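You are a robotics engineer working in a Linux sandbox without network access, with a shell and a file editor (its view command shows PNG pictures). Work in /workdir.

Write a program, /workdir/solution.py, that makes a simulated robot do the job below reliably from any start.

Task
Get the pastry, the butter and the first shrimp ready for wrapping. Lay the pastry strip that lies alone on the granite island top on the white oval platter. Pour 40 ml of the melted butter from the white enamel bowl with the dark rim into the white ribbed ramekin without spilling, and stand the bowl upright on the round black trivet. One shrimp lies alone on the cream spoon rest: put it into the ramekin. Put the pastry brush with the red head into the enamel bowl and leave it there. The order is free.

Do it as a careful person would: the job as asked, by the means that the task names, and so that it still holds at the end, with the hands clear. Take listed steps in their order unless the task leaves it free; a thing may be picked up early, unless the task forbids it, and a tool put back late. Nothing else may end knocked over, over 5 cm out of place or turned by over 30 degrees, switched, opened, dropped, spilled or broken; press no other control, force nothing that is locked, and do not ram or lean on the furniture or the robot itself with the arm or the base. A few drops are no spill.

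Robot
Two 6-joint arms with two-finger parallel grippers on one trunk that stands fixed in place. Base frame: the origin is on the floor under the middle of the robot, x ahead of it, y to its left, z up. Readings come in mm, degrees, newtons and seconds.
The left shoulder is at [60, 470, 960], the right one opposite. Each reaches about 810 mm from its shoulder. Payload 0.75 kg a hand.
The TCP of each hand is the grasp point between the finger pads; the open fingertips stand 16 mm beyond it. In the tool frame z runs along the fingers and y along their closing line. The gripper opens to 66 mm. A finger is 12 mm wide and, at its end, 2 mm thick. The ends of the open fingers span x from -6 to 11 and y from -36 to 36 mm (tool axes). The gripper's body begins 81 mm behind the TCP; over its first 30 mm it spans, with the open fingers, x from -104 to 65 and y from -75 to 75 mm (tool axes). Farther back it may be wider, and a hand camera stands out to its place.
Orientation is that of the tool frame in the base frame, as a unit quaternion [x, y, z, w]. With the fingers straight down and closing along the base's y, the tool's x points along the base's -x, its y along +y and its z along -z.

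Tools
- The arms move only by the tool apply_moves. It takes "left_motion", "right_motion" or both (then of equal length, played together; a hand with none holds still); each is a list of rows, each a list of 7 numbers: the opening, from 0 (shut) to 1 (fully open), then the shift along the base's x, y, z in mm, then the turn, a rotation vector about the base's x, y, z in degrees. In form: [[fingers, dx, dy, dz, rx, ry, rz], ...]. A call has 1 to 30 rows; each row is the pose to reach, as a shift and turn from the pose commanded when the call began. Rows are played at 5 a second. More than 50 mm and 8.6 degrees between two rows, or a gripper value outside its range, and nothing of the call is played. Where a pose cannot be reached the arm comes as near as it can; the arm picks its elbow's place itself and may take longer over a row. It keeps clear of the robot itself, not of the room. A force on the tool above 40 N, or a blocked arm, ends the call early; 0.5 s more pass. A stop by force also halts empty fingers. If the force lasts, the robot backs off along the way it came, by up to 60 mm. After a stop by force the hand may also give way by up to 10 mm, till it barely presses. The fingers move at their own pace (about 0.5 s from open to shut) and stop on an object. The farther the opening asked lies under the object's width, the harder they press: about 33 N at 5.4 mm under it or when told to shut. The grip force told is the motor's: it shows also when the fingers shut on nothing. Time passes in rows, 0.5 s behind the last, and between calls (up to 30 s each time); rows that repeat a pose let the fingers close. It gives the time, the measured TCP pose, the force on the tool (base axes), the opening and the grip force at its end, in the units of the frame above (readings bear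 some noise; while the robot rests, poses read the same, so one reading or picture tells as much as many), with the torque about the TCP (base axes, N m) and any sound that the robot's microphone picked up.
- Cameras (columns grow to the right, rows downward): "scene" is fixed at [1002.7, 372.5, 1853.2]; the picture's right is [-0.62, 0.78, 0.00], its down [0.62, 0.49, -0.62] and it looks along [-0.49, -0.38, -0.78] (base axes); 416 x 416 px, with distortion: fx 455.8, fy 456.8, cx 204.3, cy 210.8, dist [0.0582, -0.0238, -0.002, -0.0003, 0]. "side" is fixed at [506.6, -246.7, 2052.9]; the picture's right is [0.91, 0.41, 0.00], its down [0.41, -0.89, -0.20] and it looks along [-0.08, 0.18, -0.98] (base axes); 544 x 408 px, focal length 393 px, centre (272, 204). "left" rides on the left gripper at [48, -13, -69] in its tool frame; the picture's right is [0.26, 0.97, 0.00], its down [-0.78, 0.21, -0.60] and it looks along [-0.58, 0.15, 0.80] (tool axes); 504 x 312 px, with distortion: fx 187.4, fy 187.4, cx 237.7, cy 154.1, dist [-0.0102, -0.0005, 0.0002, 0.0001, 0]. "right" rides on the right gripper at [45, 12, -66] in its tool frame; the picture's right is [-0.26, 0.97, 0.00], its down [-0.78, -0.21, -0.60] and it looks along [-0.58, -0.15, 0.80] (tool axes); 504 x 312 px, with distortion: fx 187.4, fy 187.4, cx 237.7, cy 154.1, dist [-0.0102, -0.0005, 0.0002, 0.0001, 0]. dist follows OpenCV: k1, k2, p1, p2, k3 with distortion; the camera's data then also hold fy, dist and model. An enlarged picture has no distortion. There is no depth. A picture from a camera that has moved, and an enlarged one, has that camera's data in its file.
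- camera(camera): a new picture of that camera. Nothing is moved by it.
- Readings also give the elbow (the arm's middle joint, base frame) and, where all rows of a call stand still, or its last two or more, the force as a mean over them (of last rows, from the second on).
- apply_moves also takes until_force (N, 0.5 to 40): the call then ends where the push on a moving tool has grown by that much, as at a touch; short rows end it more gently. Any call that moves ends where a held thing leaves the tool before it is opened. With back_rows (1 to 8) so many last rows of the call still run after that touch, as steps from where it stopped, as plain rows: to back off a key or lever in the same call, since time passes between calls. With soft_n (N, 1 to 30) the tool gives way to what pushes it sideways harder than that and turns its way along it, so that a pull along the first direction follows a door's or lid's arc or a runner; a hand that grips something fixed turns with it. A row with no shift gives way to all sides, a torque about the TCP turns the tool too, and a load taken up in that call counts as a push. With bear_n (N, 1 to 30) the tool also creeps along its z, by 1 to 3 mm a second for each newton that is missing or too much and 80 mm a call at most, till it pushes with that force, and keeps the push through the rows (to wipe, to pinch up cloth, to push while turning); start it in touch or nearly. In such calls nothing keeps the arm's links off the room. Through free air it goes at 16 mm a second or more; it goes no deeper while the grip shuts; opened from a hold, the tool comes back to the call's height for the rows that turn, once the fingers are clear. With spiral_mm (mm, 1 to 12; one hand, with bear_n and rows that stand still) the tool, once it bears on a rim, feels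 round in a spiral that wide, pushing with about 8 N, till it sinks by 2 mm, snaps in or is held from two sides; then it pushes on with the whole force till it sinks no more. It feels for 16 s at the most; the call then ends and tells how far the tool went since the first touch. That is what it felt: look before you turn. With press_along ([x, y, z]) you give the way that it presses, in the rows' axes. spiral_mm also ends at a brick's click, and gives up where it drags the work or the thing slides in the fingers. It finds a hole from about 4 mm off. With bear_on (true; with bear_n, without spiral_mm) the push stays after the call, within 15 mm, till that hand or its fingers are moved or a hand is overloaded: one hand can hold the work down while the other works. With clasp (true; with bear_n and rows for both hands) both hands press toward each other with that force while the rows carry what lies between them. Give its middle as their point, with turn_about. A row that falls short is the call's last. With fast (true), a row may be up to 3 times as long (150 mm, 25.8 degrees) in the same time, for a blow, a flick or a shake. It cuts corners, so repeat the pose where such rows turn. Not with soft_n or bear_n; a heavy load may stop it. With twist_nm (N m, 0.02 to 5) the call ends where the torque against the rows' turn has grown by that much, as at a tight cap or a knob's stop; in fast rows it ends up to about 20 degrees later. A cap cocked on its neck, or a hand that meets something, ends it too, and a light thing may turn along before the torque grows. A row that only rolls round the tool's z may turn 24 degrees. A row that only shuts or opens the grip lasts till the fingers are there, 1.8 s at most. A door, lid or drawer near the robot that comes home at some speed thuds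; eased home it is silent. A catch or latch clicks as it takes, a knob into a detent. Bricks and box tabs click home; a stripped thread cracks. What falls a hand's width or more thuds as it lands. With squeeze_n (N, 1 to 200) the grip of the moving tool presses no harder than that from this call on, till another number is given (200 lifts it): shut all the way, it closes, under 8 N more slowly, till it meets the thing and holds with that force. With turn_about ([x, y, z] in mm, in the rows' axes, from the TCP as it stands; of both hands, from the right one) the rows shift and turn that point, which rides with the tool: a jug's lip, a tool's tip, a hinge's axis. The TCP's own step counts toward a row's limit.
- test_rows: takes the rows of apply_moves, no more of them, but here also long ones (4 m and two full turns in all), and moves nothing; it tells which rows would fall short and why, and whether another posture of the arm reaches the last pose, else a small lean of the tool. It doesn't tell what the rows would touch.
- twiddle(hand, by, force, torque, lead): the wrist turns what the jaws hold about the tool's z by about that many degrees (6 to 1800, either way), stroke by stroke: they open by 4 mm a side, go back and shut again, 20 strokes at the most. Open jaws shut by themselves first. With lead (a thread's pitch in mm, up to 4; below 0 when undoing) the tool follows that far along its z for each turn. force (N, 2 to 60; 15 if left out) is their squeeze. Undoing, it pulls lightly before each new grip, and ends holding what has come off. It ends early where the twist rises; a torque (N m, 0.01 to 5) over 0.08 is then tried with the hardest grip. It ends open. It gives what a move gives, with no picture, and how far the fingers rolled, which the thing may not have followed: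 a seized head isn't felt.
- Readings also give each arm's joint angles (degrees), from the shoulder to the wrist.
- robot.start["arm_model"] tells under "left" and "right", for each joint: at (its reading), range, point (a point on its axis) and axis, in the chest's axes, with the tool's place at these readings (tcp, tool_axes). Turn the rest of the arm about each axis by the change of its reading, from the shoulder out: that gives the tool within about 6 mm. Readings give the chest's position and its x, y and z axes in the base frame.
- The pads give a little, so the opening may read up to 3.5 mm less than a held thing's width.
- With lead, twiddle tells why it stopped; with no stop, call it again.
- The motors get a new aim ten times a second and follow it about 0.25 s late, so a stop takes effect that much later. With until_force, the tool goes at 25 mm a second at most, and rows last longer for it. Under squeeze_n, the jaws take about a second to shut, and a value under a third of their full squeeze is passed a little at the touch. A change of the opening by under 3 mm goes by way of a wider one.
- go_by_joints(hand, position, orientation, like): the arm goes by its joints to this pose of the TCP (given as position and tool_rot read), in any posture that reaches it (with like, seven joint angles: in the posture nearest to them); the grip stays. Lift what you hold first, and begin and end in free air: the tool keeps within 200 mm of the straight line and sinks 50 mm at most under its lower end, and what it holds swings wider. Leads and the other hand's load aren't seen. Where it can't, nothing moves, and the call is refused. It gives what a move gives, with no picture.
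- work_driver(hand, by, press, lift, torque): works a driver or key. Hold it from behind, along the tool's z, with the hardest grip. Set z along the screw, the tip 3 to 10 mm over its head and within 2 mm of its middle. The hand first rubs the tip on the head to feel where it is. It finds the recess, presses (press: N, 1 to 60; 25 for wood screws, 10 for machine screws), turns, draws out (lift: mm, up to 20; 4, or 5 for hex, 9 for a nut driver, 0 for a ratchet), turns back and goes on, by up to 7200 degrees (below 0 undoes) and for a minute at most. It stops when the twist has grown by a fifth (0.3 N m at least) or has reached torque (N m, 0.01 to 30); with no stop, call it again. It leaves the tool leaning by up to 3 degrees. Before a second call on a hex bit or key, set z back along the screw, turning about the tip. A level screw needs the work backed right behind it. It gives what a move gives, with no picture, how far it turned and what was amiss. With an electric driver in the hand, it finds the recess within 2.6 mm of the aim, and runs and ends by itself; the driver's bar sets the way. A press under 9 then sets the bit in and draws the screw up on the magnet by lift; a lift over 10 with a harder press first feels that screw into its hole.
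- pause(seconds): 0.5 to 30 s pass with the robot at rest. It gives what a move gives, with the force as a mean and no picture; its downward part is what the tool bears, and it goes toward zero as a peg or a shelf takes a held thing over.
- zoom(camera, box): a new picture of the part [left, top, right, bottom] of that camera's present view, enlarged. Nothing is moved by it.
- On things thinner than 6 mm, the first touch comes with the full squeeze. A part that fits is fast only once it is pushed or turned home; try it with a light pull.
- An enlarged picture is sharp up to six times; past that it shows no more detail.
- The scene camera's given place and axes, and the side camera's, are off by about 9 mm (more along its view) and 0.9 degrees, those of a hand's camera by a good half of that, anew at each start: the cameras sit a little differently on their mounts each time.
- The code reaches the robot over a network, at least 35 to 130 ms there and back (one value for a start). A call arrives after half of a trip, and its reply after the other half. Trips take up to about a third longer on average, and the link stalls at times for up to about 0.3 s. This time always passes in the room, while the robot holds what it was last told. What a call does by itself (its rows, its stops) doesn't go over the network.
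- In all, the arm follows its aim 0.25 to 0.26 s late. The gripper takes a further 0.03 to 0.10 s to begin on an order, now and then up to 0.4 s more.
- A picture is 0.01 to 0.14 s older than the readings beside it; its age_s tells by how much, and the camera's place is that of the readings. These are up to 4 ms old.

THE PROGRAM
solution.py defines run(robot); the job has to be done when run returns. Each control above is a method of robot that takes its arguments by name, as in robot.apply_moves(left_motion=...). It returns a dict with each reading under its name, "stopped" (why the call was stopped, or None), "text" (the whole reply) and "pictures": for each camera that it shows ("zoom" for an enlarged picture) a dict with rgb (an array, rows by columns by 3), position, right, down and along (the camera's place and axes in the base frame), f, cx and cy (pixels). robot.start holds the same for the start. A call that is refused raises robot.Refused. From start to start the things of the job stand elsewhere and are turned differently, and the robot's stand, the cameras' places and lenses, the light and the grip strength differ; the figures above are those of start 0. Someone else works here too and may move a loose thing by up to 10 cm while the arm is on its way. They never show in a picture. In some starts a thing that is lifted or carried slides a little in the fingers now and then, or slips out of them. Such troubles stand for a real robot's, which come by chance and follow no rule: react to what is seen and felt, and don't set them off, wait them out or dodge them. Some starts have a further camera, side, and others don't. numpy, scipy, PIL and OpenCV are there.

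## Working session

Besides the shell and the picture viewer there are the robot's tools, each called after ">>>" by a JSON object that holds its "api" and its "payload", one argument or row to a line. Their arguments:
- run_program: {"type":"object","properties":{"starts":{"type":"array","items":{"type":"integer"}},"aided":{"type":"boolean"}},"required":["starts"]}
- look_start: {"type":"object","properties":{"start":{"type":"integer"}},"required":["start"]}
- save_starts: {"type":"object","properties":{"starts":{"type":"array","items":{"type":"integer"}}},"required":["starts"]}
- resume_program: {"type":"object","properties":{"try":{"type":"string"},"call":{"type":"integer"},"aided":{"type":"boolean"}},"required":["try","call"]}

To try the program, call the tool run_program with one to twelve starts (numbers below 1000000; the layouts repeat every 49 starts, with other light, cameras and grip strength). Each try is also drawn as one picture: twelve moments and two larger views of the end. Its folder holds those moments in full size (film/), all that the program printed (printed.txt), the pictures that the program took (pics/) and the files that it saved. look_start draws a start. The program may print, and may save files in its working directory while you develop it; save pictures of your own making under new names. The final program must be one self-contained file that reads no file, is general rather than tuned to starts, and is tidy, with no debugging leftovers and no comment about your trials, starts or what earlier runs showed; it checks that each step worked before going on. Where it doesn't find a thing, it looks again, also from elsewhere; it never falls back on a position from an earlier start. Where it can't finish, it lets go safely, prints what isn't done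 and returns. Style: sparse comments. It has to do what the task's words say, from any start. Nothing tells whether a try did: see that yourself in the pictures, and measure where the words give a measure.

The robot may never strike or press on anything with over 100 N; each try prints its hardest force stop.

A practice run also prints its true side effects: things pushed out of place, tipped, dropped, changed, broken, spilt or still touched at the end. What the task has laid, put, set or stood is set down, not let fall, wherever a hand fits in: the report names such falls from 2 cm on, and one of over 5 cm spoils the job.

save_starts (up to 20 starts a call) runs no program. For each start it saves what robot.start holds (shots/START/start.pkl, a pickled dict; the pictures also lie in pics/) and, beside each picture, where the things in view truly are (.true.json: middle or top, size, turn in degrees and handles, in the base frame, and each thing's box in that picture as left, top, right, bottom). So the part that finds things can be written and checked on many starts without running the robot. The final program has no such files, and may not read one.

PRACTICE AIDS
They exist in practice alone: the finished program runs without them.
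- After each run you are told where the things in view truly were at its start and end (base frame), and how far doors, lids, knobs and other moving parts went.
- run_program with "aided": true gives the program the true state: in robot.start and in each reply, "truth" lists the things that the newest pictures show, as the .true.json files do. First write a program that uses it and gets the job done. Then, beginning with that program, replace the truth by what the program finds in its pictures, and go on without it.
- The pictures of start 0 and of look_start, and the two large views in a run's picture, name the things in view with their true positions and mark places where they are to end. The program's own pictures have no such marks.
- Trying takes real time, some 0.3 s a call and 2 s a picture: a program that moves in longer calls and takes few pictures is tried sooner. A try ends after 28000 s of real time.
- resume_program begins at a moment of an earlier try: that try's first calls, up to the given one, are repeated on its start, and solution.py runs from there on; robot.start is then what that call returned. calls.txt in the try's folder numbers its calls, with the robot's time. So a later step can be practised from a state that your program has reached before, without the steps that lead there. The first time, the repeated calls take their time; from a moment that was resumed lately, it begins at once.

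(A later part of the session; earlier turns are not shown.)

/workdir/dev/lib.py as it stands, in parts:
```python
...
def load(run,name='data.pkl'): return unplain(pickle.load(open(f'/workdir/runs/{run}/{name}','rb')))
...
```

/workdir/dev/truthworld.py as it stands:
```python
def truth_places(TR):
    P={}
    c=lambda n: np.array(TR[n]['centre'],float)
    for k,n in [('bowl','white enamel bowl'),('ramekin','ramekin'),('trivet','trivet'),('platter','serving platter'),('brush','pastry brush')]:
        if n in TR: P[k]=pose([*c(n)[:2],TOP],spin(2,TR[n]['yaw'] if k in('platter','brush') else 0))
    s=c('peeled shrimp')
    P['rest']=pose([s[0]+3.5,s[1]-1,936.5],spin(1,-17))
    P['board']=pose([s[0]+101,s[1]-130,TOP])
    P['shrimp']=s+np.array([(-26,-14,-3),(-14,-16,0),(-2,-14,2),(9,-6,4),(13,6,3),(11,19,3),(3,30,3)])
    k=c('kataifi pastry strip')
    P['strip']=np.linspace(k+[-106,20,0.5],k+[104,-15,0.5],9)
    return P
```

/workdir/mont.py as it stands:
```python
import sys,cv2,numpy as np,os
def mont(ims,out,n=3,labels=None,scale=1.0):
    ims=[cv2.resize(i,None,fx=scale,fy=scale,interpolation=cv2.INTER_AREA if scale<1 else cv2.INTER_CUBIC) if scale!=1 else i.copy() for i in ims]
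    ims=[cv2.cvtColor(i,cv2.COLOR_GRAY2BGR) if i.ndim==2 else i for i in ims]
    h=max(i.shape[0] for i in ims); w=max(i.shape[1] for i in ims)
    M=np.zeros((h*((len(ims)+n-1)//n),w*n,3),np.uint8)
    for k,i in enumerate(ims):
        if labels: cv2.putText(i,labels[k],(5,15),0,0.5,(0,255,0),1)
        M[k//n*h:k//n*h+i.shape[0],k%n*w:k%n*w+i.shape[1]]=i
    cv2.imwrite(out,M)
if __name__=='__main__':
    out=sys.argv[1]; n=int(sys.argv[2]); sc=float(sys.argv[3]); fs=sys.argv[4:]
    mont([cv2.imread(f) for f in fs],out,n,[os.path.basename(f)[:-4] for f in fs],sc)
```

View /tmp/a.png

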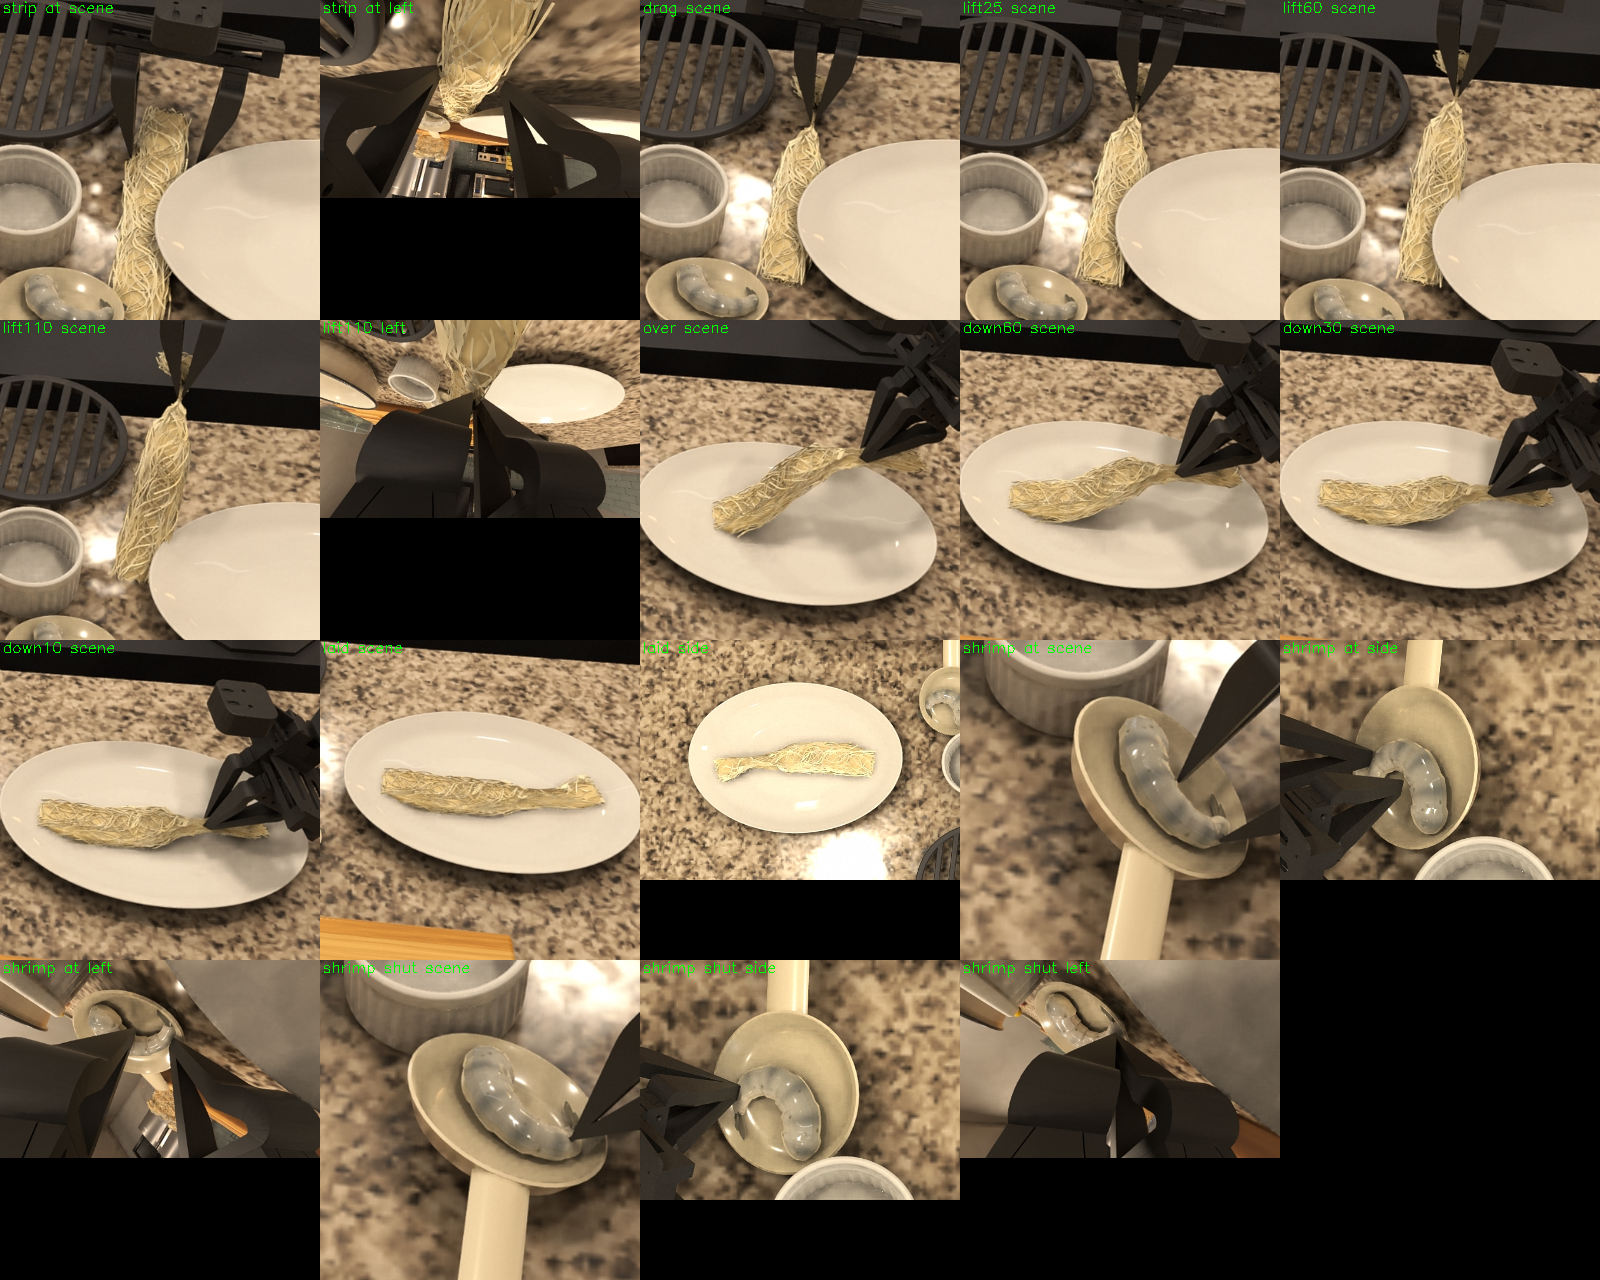

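```bash
cd /workdir/dev && cat > v4.py <<'E'
from lib import *
ims=[];lab=[]
for run,cond in zip(sys.argv[2::2],sys.argv[3::2]):
    D=load(run)
    for k,vs in D['views'].items():
        for v in vs:
            if eval(cond): ims.append(v.rgb[:,:,::-1]); lab.append(run[-3:]+' '+k+' '+v.name)
n=int(sys.argv[1]); W=1600//n; H=W*3//4
out=np.zeros((H*((len(ims)+n-1)//n),W*n,3),np.uint8)
for i,(im,l) in enumerate(zip(ims,lab)):
    im=cv2.resize(im,(W,int(W*im.shape[0]/im.shape[1]))); o=max(0,(im.shape[0]-H)//2); im=im[o:o+H].copy()
    cv2.putText(im,l,(2,12),0,0.5,(0,255,0)); out[i//n*H:i//n*H+im.shape[0],i%n*W:i%n*W+W]=im
cv2.imwrite('/tmp/a.png',out)
E
python3 v4.py 4 010_start8 "k=='shrimp at'" 010_start5 "k=='brush at' and v.name!='side'" 010_start4 "k in('shrimp at','shrimp up','put2','over','down30','laid') and v.name!='side' or k in('laid','shrimp shut') and v.name=='side'" 010_start8 "k in('laid','end') and v.name=='side'"
```

```text
(no output)
```

View /tmp/a.png

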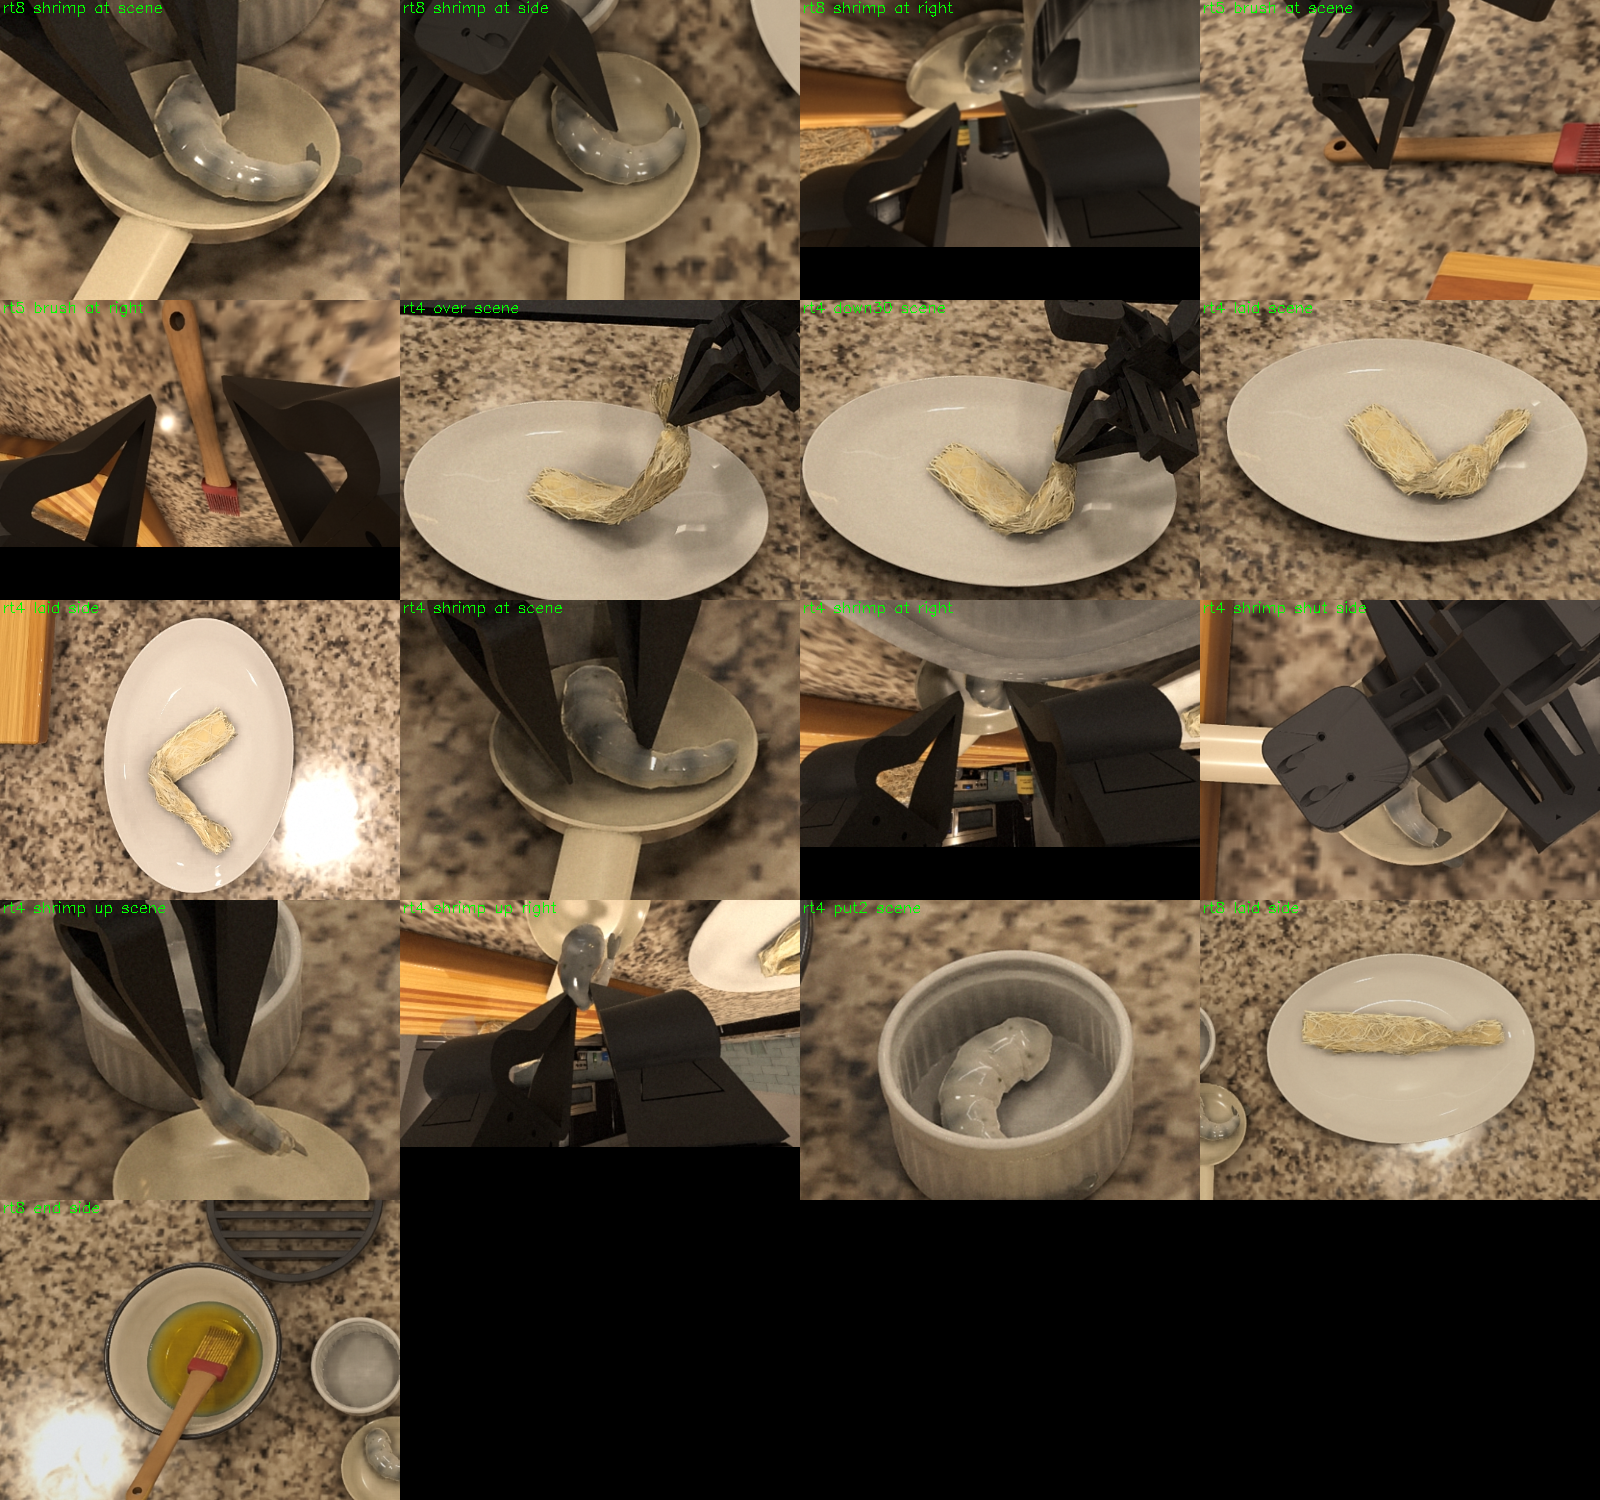

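```bash
cd /workdir && ls -la . src dev runs && cat mk.sh && cat src/a_head.py src/b_kin.py
```

```text
.:
total 92
drwxr-xr-x  9 agent agent  4096 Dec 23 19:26 .
drwxr-xr-x 22 root  root   4096 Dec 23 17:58 ..
drwxr-xr-x  2 agent agent  4096 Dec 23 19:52 __pycache__
drwxr-xr-x  2 agent agent  4096 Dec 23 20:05 dev
-rwxr-xr-x  1 agent agent   160 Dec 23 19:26 mk.sh
-rw-r--r--  1 agent agent   797 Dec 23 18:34 mont.py
drwxr-xr-x  2 agent agent  4096 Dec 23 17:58 pics
drwxr-xr-x 17 agent agent  4096 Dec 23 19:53 runs
drwxr-xr-x 62 agent agent  4096 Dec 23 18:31 shots
-rw-r--r--  1 agent agent 34999 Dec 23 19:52 solution.py
drwxr-xr-x  2 agent agent  4096 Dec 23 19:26 src
drwxr-xr-x  3 agent agent  4096 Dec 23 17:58 start0
-rw-r--r--  1 agent agent   732 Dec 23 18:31 tools_mont.py
-rw-r--r--  1 agent agent   860 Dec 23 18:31 tools_tab.py

dev:
total 128
drwxr-xr-x 2 agent agent 4096 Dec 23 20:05 .
drwxr-xr-x 9 agent agent 4096 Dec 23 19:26 ..
-rw-r--r-- 1 agent agent 2139 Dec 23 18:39 base.py
-rw-r--r-- 1 agent agent 2784 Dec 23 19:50 common.py
-rw-r--r-- 1 agent agent 1877 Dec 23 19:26 fake.py
-rw-r--r-- 1 agent agent 1902 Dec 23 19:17 lib.py
-rw-r--r-- 1 agent agent 1664 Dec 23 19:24 p1.py
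-rw-r--r-- 1 agent agent  871 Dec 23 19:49 p2.py
-rw-r--r-- 1 agent agent 1291 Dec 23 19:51 p3.py
-rw-r--r-- 1 agent agent  612 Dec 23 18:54 t1.py
-rw-r--r-- 1 agent agent  592 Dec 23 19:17 t10.py
-rw-r--r-- 1 agent agent  519 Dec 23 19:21 t11.py
-rw-r--r-- 1 agent agent  169 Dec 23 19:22 t12.py
-rw-r--r-- 1 agent agent 2660 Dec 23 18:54 t2.py
-rw-r--r-- 1 agent agent 2285 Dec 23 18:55 t3.py
-rw-r--r-- 1 agent agent 1121 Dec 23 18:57 t4.py
-rw-r--r-- 1 agent agent  561 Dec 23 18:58 t5.py
-rw-r--r-- 1 agent agent 1551 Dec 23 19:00 t6.py
-rw-r--r-- 1 agent agent  518 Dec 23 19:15 t7.py
-rw-r--r-- 1 agent agent 1527 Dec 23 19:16 t8.py
-rw-r--r-- 1 agent agent 1900 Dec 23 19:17 t9.py
-rw-r--r-- 1 agent agent  661 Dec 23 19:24 truthworld.py
-rw-r--r-- 1 agent agent 3131 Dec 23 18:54 v0.py
-rw-r--r-- 1 agent agent  219 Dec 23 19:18 v1.py
-rw-r--r-- 1 agent agent  661 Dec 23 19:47 v2.py
-rw-r--r-- 1 agent agent  517 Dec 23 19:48 v3.py
-rw-r--r-- 1 agent agent  616 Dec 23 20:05 v4.py
-rw-r--r-- 1 agent agent 4982 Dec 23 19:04 x1.py
-rw-r--r-- 1 agent agent 3835 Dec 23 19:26 x2.py
-rw-r--r-- 1 agent agent 4991 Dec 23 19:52 x3.py

runs:
total 68
drwxr-xr-x 17 agent agent 4096 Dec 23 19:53 .
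drwxr-xr-x  9 agent agent 4096 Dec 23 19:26 ..
drwxr-xr-x  4 agent agent 4096 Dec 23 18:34 004_start3
drwxr-xr-x  4 agent agent 4096 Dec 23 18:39 005_start1
drwxr-xr-x  4 agent agent 4096 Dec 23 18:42 006_start1
drwxr-xr-x  4 agent agent 4096 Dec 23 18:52 007_start3
drwxr-xr-x  4 agent agent 4096 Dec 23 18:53 007_start5
drwxr-xr-x  4 agent agent 4096 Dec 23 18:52 007_start8
drwxr-xr-x  4 agent agent 4096 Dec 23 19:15 008_start5
drwxr-xr-x  4 agent agent 4096 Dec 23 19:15 008_start8
drwxr-xr-x  4 agent agent 4096 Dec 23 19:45 009_start0
drwxr-xr-x  4 agent agent 4096 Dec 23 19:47 009_start5
drwxr-xr-x  4 agent agent 4096 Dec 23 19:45 009_start8
drwxr-xr-x  4 agent agent 4096 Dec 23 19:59 010_start0
drwxr-xr-x  4 agent agent 4096 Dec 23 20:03 010_start4
drwxr-xr-x  4 agent agent 4096 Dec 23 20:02 010_start5
drwxr-xr-x  4 agent agent 4096 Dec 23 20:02 010_start8

src:
total 48
drwxr-xr-x 2 agent agent 4096 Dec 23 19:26 .
drwxr-xr-x 9 agent agent 4096 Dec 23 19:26 ..
-rw-r--r-- 1 agent agent 2171 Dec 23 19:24 a_head.py
-rw-r--r-- 1 agent agent 1764 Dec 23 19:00 b_kin.py
-rw-r--r-- 1 agent agent 8378 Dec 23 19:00 c_view.py
-rw-r--r-- 1 agent agent 3790 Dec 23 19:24 e_room.py
-rw-r--r-- 1 agent agent 8456 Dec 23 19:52 f_rig.py
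-rw-r--r-- 1 agent agent 2004 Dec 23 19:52 g_plan.py
#!/bin/sh
cat /workdir/src/[a-y]_*.py /workdir/dev/truthworld.py /workdir/dev/common.py "$@" > /workdir/solution.py; python3 -m py_compile /workdir/solution.py
"""Lays the pastry on the platter, pours the butter, puts shrimp and brush in their places.

Units are mm and degrees, in the base frame. Poses are 4 x 4 matrices.
"""
import copy
import itertools

import cv2
import numpy as np
from scipy.optimize import least_squares
from scipy.spatial.transform import Rotation

HANDS = ("left", "right")
TOP = 914.0  # height of the island top
UP = np.array([0.0, 0.0, 1.0])


class Failed(Exception):
    """A step that cannot be completed."""


def unit(v):
    return v / np.linalg.norm(v, axis=-1, keepdims=True)


def heading(angle):
    a = np.radians(angle)
    return np.stack([np.cos(a), np.sin(a), 0 * a], -1)


def bearing(v):
    return np.degrees(np.arctan2(v[..., 1], v[..., 0]))


def wrap(angle):
    return (angle + 180) % 360 - 180


def spin(axis, angle):
    """Rotation matrices about a base axis, for any array of angles."""
    a = np.radians(np.asarray(angle, float))
    i, j = (axis + 1) % 3, (axis + 2) % 3
    R = np.zeros(a.shape + (3, 3))
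    R[..., axis, axis] = 1
    R[..., i, i] = R[..., j, j] = np.cos(a)
    R[..., j, i], R[..., i, j] = np.sin(a), -np.sin(a)
    return R


def turn(vector):
    return Rotation.from_rotvec(vector, degrees=True).as_matrix()


def turn_between(R0, R1):
    return Rotation.from_matrix(R1 @ np.swapaxes(R0, -1, -2)).as_rotvec(degrees=True)


def pose(p, R=np.eye(3)):
    p = np.asarray(p, float)
    T = np.zeros(np.broadcast_shapes(p.shape[:-1], R.shape[:-2]) + (4, 4))
    T[..., :3, :3], T[..., :3, 3], T[..., 3, 3] = R, p, 1
    return T


def nudge(x):
    return pose(x[:3], turn(x[3:]))


def shifted(T, v):
    return pose(v) @ T


def carry(T, points):
    return points @ np.swapaxes(T[..., :3, :3], -1, -2) + T[..., None, :3, 3]


def blend(T0, T1, steps):
    s = np.asarray(steps, float)[:, None]
    return pose(T0[:3, 3] + s * (T1[:3, 3] - T0[:3, 3]),
                turn(s * turn_between(T0[:3, :3], T1[:3, :3])) @ T0[:3, :3])


def attitude(azimuth, lean, roll=0.0):
    """Fingers leaning from straight down toward the azimuth, then rolled about themselves."""
    return spin(2, azimuth) @ spin(1, 180 - np.asarray(lean, float)) @ spin(2, roll)


# ---------------------------------------------------------------- kinematics

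SHOULDER = {"left": np.array([60.0, 470, 960]), "right": np.array([60.0, -470, 960])}
MIRROR = {"left": np.array([-1, 1, 1, -1, 1, -1]), "right": np.ones(6)}
UPPER, FORE, WRIST, CRANK = 305.85, 300.0, 200.0, 11.23
JOINT_LOW = np.array([-170, -100, 19, -165, 12, -168])
JOINT_HIGH = np.array([170, 68.5, 170, 165, 123, 168])


def skeleton(hand, q):
    """Elbow, wrist and tool pose at the joint angles q."""
    q = np.asarray(q, float)
    base = spin(2, q[..., 0])
    fore = base @ spin(1, q[..., 1] + q[..., 2])
    R = fore @ spin(2, q[..., 3]) @ spin(1, q[..., 4]) @ spin(2, q[..., 5])
    elbow = SHOULDER[hand] + UPPER * (base @ spin(1, q[..., 1] + CRANK))[..., 2]
    wrist = elbow + FORE * fore[..., 2]
    return elbow, wrist, pose(wrist + WRIST * R[..., 2], R)


def forward(hand, q):
    return skeleton(hand, q)[2]


def inverse(hand, T):
    """Elbow-up joint angles; a pose out of reach gives a straight elbow."""
    w = T[..., :3, 3] - WRIST * T[..., :3, 2] - SHOULDER[hand]
    span = np.linalg.norm(w, axis=-1)
    bend = np.arccos(np.clip((span ** 2 - UPPER ** 2 - FORE ** 2) / (2 * UPPER * FORE), -1, 1))
    tilt = np.arccos(w[..., 2] / span) - np.arctan2(FORE * np.sin(bend), UPPER + FORE * np.cos(bend))
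    q = [bearing(w), np.degrees(tilt) - CRANK, np.degrees(bend) + CRANK]
    M = np.swapaxes(spin(2, q[0]) @ spin(1, q[1] + q[2]), -1, -2) @ T[..., :3, :3]
    q += [np.degrees(np.arctan2(M[..., 1, 2], M[..., 0, 2])),
          np.degrees(np.arccos(np.clip(M[..., 2, 2], -1, 1))),
          np.degrees(np.arctan2(M[..., 2, 1], -M[..., 2, 0]))]
    return np.stack(q, -1)


def joint_room(q):
    return np.minimum(q - JOINT_LOW, JOINT_HIGH - q).min(-1)
```

```bash
cd /workdir && cat src/c_view.py src/e_room.py
```

```text
# ---------------------------------------------------------------- pictures

class View:
    """A picture with its camera; T is the camera's pose (right, down, along)."""

    def __init__(self, picture, name):
        self.name, self.rgb = name, np.ascontiguousarray(picture["rgb"])
        u, _, vt = np.linalg.svd(np.array([picture[k] for k in ("right", "down", "along")], float).T)
        self.told = pose(picture["position"], u @ vt)
        self.T = self.told
        self.f = np.array([picture["f"], picture.get("fy", picture["f"])], float)
        self.centre = np.array([picture["cx"], picture["cy"]], float) - 0.5
        self.dist = np.array(picture.get("dist", np.zeros(5)), float)
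        self.size = np.array(self.rgb.shape[1::-1])
        self.q = None

    @property
    def eye(self):
        return self.T[:3, 3]

    def rays(self, points):
        d = (points - self.eye) @ self.T[:3, :3]
        return d[..., :2] / np.maximum(d[..., 2:], 1e-3)

    def project(self, points):
        n = np.clip(self.rays(points), -3, 3)
        x, y = n[..., 0], n[..., 1]
        k1, k2, p1, p2, k3 = self.dist
        r = np.minimum(x * x + y * y, 3)
        return self.centre + self.f * np.stack([x * k + 2 * p1 * x * y + p2 * (r + 2 * x * x),
                                                y * k + 2 * p2 * x * y + p1 * (r + 2 * y * y)], -1)

    def sample(self, points, image=None):
        """The picture's values at a grid of points, and which of them it shows."""
        u = self.project(points).astype(np.float32)
        inside = ((u > 1) & (u < self.size - 2)).all(-1)
        return cv2.remap(self.rgb if image is None else image, u[..., 0], u[..., 1], cv2.INTER_LINEAR), inside

    def pixel_size(self, points):
        return ((points - self.eye) @ self.T[:3, 2]) / self.f[0]


def on_plane(T, rays, z=TOP):
    d = np.c_[rays, np.ones(len(rays))] @ T[:3, :3].T
    return T[:3, 3] + d * ((z - T[2, 3]) / d[:, 2])[:, None]


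class Grid:
    """A level raster: rows run along x, columns along y."""

    def __init__(self, low, high, step):
        self.low, self.step = np.array(low[:2], float), step
        self.xy = np.stack(np.meshgrid(np.arange(low[0], high[0], step), np.arange(low[1], high[1], step),
                                       indexing="ij"), -1)
        self.shape = self.xy.shape[:2]

    def at(self, z):
        return np.dstack([self.xy, np.full(self.shape, z)])

    def place(self, cells, z=TOP):
        xy = self.low + self.step * np.asarray(cells, float)
        return np.concatenate([xy, np.full(xy.shape[:-1] + (1,), z)], -1)

    def mosaic(self, views, z=TOP):
        image, shown = np.zeros(self.shape + (3,), np.uint8), np.zeros(self.shape, bool)
        points = self.at(z)
        for view in views:
            part, inside = view.sample(points)
            image[inside] = part[inside]
            shown |= inside
        return image, shown


def blur(image, sigma):
    return cv2.GaussianBlur(np.asarray(image, np.float32), (0, 0), sigma)


def disc(radius):
    return cv2.getStructuringElement(cv2.MORPH_ELLIPSE, (2 * int(radius) + 1,) * 2)


# ---------------------------------------------------------------- calibration on the granite's pattern

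ISLAND = Grid((200, -750), (860, 620), 1.5)


def speckle(image, shown):
    grey, weight = np.log(image.mean(2) + 12) * shown, shown.astype(np.float32)
    fine, coarse = (blur(grey, s) / np.maximum(blur(weight, s), 1e-3) for s in (1, 5))
    return (fine - coarse) * weight


def peak_offset(a, b, c):
    return (a - c) / (2 * (a - 2 * b + c) - 1e-9)


def match_patches(a, shown_a, b, shown_b, reach, spacing, tolerance, half=11):
    """Pairs of places on the top that show the same patch of stone in two rasters."""
    whole = cv2.erode(shown_a.astype(np.uint8), np.ones((2 * half + 1,) * 2, np.uint8), borderValue=0)
    pairs = []
    for i, j in np.argwhere((whole & shown_b)[::spacing, ::spacing]) * spacing:
        patch = a[i - half:i + half + 1, j - half:j + half + 1]
        weak, strong = np.linalg.eigvalsh(np.cov(np.reshape(np.gradient(patch), (2, -1))))
        if patch.std() < 0.03 or weak < 0.15 * strong:
            continue
        i0, j0 = max(0, i - half - reach), max(0, j - half - reach)
        fit = cv2.matchTemplate(b[i0:i + half + reach + 1, j0:j + half + reach + 1], patch, cv2.TM_CCOEFF_NORMED)
        y, x = np.unravel_index(fit.argmax(), fit.shape)
        if fit[y, x] > 0.6 and 0 < y < fit.shape[0] - 1 and 0 < x < fit.shape[1] - 1:
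            pairs.append([[i, j], [i0 + half + y + peak_offset(*fit[y - 1:y + 2, x]),
                                   j0 + half + x + peak_offset(*fit[y, x - 1:x + 2])]])
    if len(pairs) < 15:
        return None
    here, there = ISLAND.place(pairs).transpose(1, 0, 2)
    mask = cv2.findHomography(here[:, :2], there[:, :2], cv2.RANSAC, tolerance, maxIters=4000)[1]
    if mask is None or mask.sum() < 15:
        return None
    return here[mask.ravel() > 0], there[mask.ravel() > 0]


def tie(views, chart, reference, rough):
    """Rays of one camera and of the reference camera that meet on the top."""
    view = views[0]
    for reach, spacing, tolerance in [(50, 14, 4.0), (5, 12, 1.5)] if rough else [(5, 12, 1.0)]:
        image, shown = ISLAND.mosaic(views)
        points = ISLAND.at(TOP)
        slant = np.linalg.norm(points - view.eye, axis=-1) / (view.eye[2] - TOP)
        shown &= view.pixel_size(points) * slant < 4.5
        pairs = match_patches(speckle(image, shown), shown, *chart, reach, spacing, tolerance)
        if pairs is None:
            return None
        rays, start = view.rays(pairs[0]), view.T

        def misfit(x):
            return np.r_[(on_plane(start @ nudge(x), rays) - pairs[1])[:, :2].ravel(), x / 20]

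        moved = start @ nudge(least_squares(misfit, np.zeros(6), loss="soft_l1").x)
        for each in views:
            each.T = moved
    keep = np.linspace(0, len(rays) - 1, min(len(rays), 50 if view.q is not None else 200)).astype(int)
    return view, rays[keep], reference.rays(pairs[1])[keep]


class Calibration:
    """The joints' zero errors and the errors of every camera's mount."""

    def __init__(self, fixed):
        self.mount = {name: np.zeros(6) for name in (*fixed, *HANDS)}
        self.zero = {hand: np.zeros(6) for hand in HANDS}

    def correction(self, hand, q):
        """Turns a pose as read at the joint angles q into the true one."""
        return forward(hand, q + self.zero[hand]) @ np.linalg.inv(forward(hand, q))

    def camera_pose(self, view):
        T = view.told @ nudge(self.mount[view.name])
        return T if view.q is None else self.correction(view.name, view.q) @ T

    def fit(self, fixed, shots):
        """fixed: the tiles of each fixed camera; shots: pictures of the hands' cameras."""
        names = sorted(fixed, key=lambda name: -unit(fixed[name][0].eye - [500, 0, TOP])[2])
        tiles = fixed[names[0]]
        others = [fixed[name] for name in names[1:]] + [[shot] for shot in shots]
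        arrays = list(self.mount.values()) + list(self.zero.values())
        spread = np.concatenate([[7, 7, 7, .6, .6, .6]] * len(fixed) + [[4, 4, 4, .35, .35, .35]] * 2
                                + [[.7, .4, .5, 2.5, 2, 2.5]] * 2)

        def assign(x):
            for array, values in zip(arrays, x.reshape(-1, 6)):
                array[:] = values

        def misfit(x):
            assign(x)
            reference, parts = self.camera_pose(tiles[0]), [x / spread]
            for view, rays, known in ties:
                T, spots = self.camera_pose(view), on_plane(reference, known)
                d = (spots - T[:3, 3]) @ T[:3, :3]
                parts.append(((d[:, :2] / d[:, 2:] - rays) / (0.0005 if view.q is None else 0.004)).ravel())
            return np.concatenate(parts)

        for rough in (True, False):
            image, shown = ISLAND.mosaic(tiles)
            chart = speckle(image, shown), shown
            ties = [t for t in (tie(views, chart, tiles[0], rough) for views in others) if t]
            assign(least_squares(misfit, np.concatenate(arrays), loss="soft_l1", f_scale=2, x_scale=spread).x)
            for view in itertools.chain(tiles, *others):
                view.T = self.camera_pose(view)
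        return {hand: sum(t[0].name == hand for t in ties) for hand in HANDS}


# ---------------------------------------------------------------- shapes and clearances

class Turned:
    """A solid of revolution, given by its (radius, height) outline; squash narrows it along y."""

    def __init__(self, outline, squash=1.0):
        self.outline, self.squash = np.array(outline, float), squash
        image = np.ones((440, 480), np.uint8)
        cv2.fillPoly(image, [np.round(2 * self.outline + [0, 120]).astype(np.int32)], 0)
        self.table = (cv2.distanceTransform(image, cv2.DIST_L2, 5) - cv2.distanceTransform(1 - image, cv2.DIST_L2, 5)) / 2

    def distance(self, p):
        r = np.hypot(p[..., 0], p[..., 1] / self.squash)
        rows, columns = np.clip(2 * p[..., 2] + 120.5, 0, 439), np.minimum(2 * r + 0.5, 479)
        return self.table[rows.astype(int), columns.astype(int)] * np.sqrt(self.squash)

    def skin(self):
        return np.concatenate([ring(r, z, 24) for r, z in self.outline if r])


class Block:
    def __init__(self, low, high):
        self.low, self.high = np.array(low, float), np.array(high, float)

    def distance(self, p):
        out = np.maximum(self.low - p, p - self.high)
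        return np.linalg.norm(np.maximum(out, 0), axis=-1) + np.minimum(out.max(-1), 0)

    def skin(self, spacing=14):
        axes = [np.linspace(a, b, int((b - a) / spacing) + 2) for a, b in zip(self.low, self.high)]
        points = np.stack(np.meshgrid(*axes), -1).reshape(-1, 3)
        return points[self.distance(points) > -0.01]


def ring(radius, z, count=72):
    return radius * heading(np.arange(count) * 360 / count) + [0, 0, z]


BOWL_RIM, BOWL_HEIGHT, BOWL_FLARE = 79.0, 76.0, 13.0
SHAPES = {
    "bowl": [Turned([(0, 0), (40, 0), (51, 11), (60, 24), (68.5, 41), (73, 61), (81, 73), (81, 78), (76, 78),
                     (70, 61), (65, 41), (57, 25), (48, 13), (38, 4), (0, 4)])],
    "ramekin": [Turned([(0, 0), (45, 0), (45, 47), (40, 47), (39, 8), (0, 8)])],
    "platter": [Turned([(0, 0), (105, 0), (150, 24), (150, 28), (146, 28), (103, 6), (0, 6)], squash=0.69)],
    "trivet": [Turned([(0, 0), (90, 0), (90, 18), (0, 18)])],
    "rest": [Turned([(0, -17), (32, -17), (48, -2), (48, 1), (45, 1), (30, -13), (0, -13)]),
             Block((45, -14, -8), (170, 14, 3))],
    "board": [Block((0, -320, 0), (400, 320, 40))],
    "brush": [Block((-103, -18, 0), (103, 18, 11))],
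}


def hand_points(width):
    """Points on the gripper in its tool frame, with the fingers that far apart."""
    z = np.array([16, 11, 5, -2, -10, -20, -31, -43, -55, -67, -78])
    low, high, thick = (np.interp(-z, [-16, 20, 55], v) for v in ([-4, -14, -26], [9, 18, 27], [2, 16, 29]))
    fingers = [np.c_[x, side * (width / 2 + t), z]
               for side in (-1, 1) for x, t in ((low, 0 * z), (high, 0 * z), (low, thick), (high, thick),
                                                ((low + high) / 2, thick))]
    return np.concatenate(fingers + [HAND_BODY])


HAND_BODY = np.concatenate([Block((-30, -50, -108), (27, 50, -78)).skin(),
                            Block((-20, -75, -108), (20, 75, -78)).skin(),
                            Block((-38, -30, -220), (32, 30, -108)).skin(30),
                            Block((-112, -25, -135), (-60, 25, -78)).skin(18)])
HAND_CAMERA = {hand: Block((40, y - 11, -91), (62, y + 11, -69)).skin(8) for hand, y in zip(HANDS, (-13, 13))}


def clearance(points, places, skip=()):
    """The least distance of each set of points from the placed things."""
    least = np.full(points.shape[:-2], 60.0)
    for name, T in places.items():
        if name in SHAPES and name not in skip:
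            local = ((points - T[:3, 3]) @ T[:3, :3]).astype(np.float32)
            for shape in SHAPES[name]:
                least = np.minimum(least, shape.distance(local).min(-1))
    return least
```

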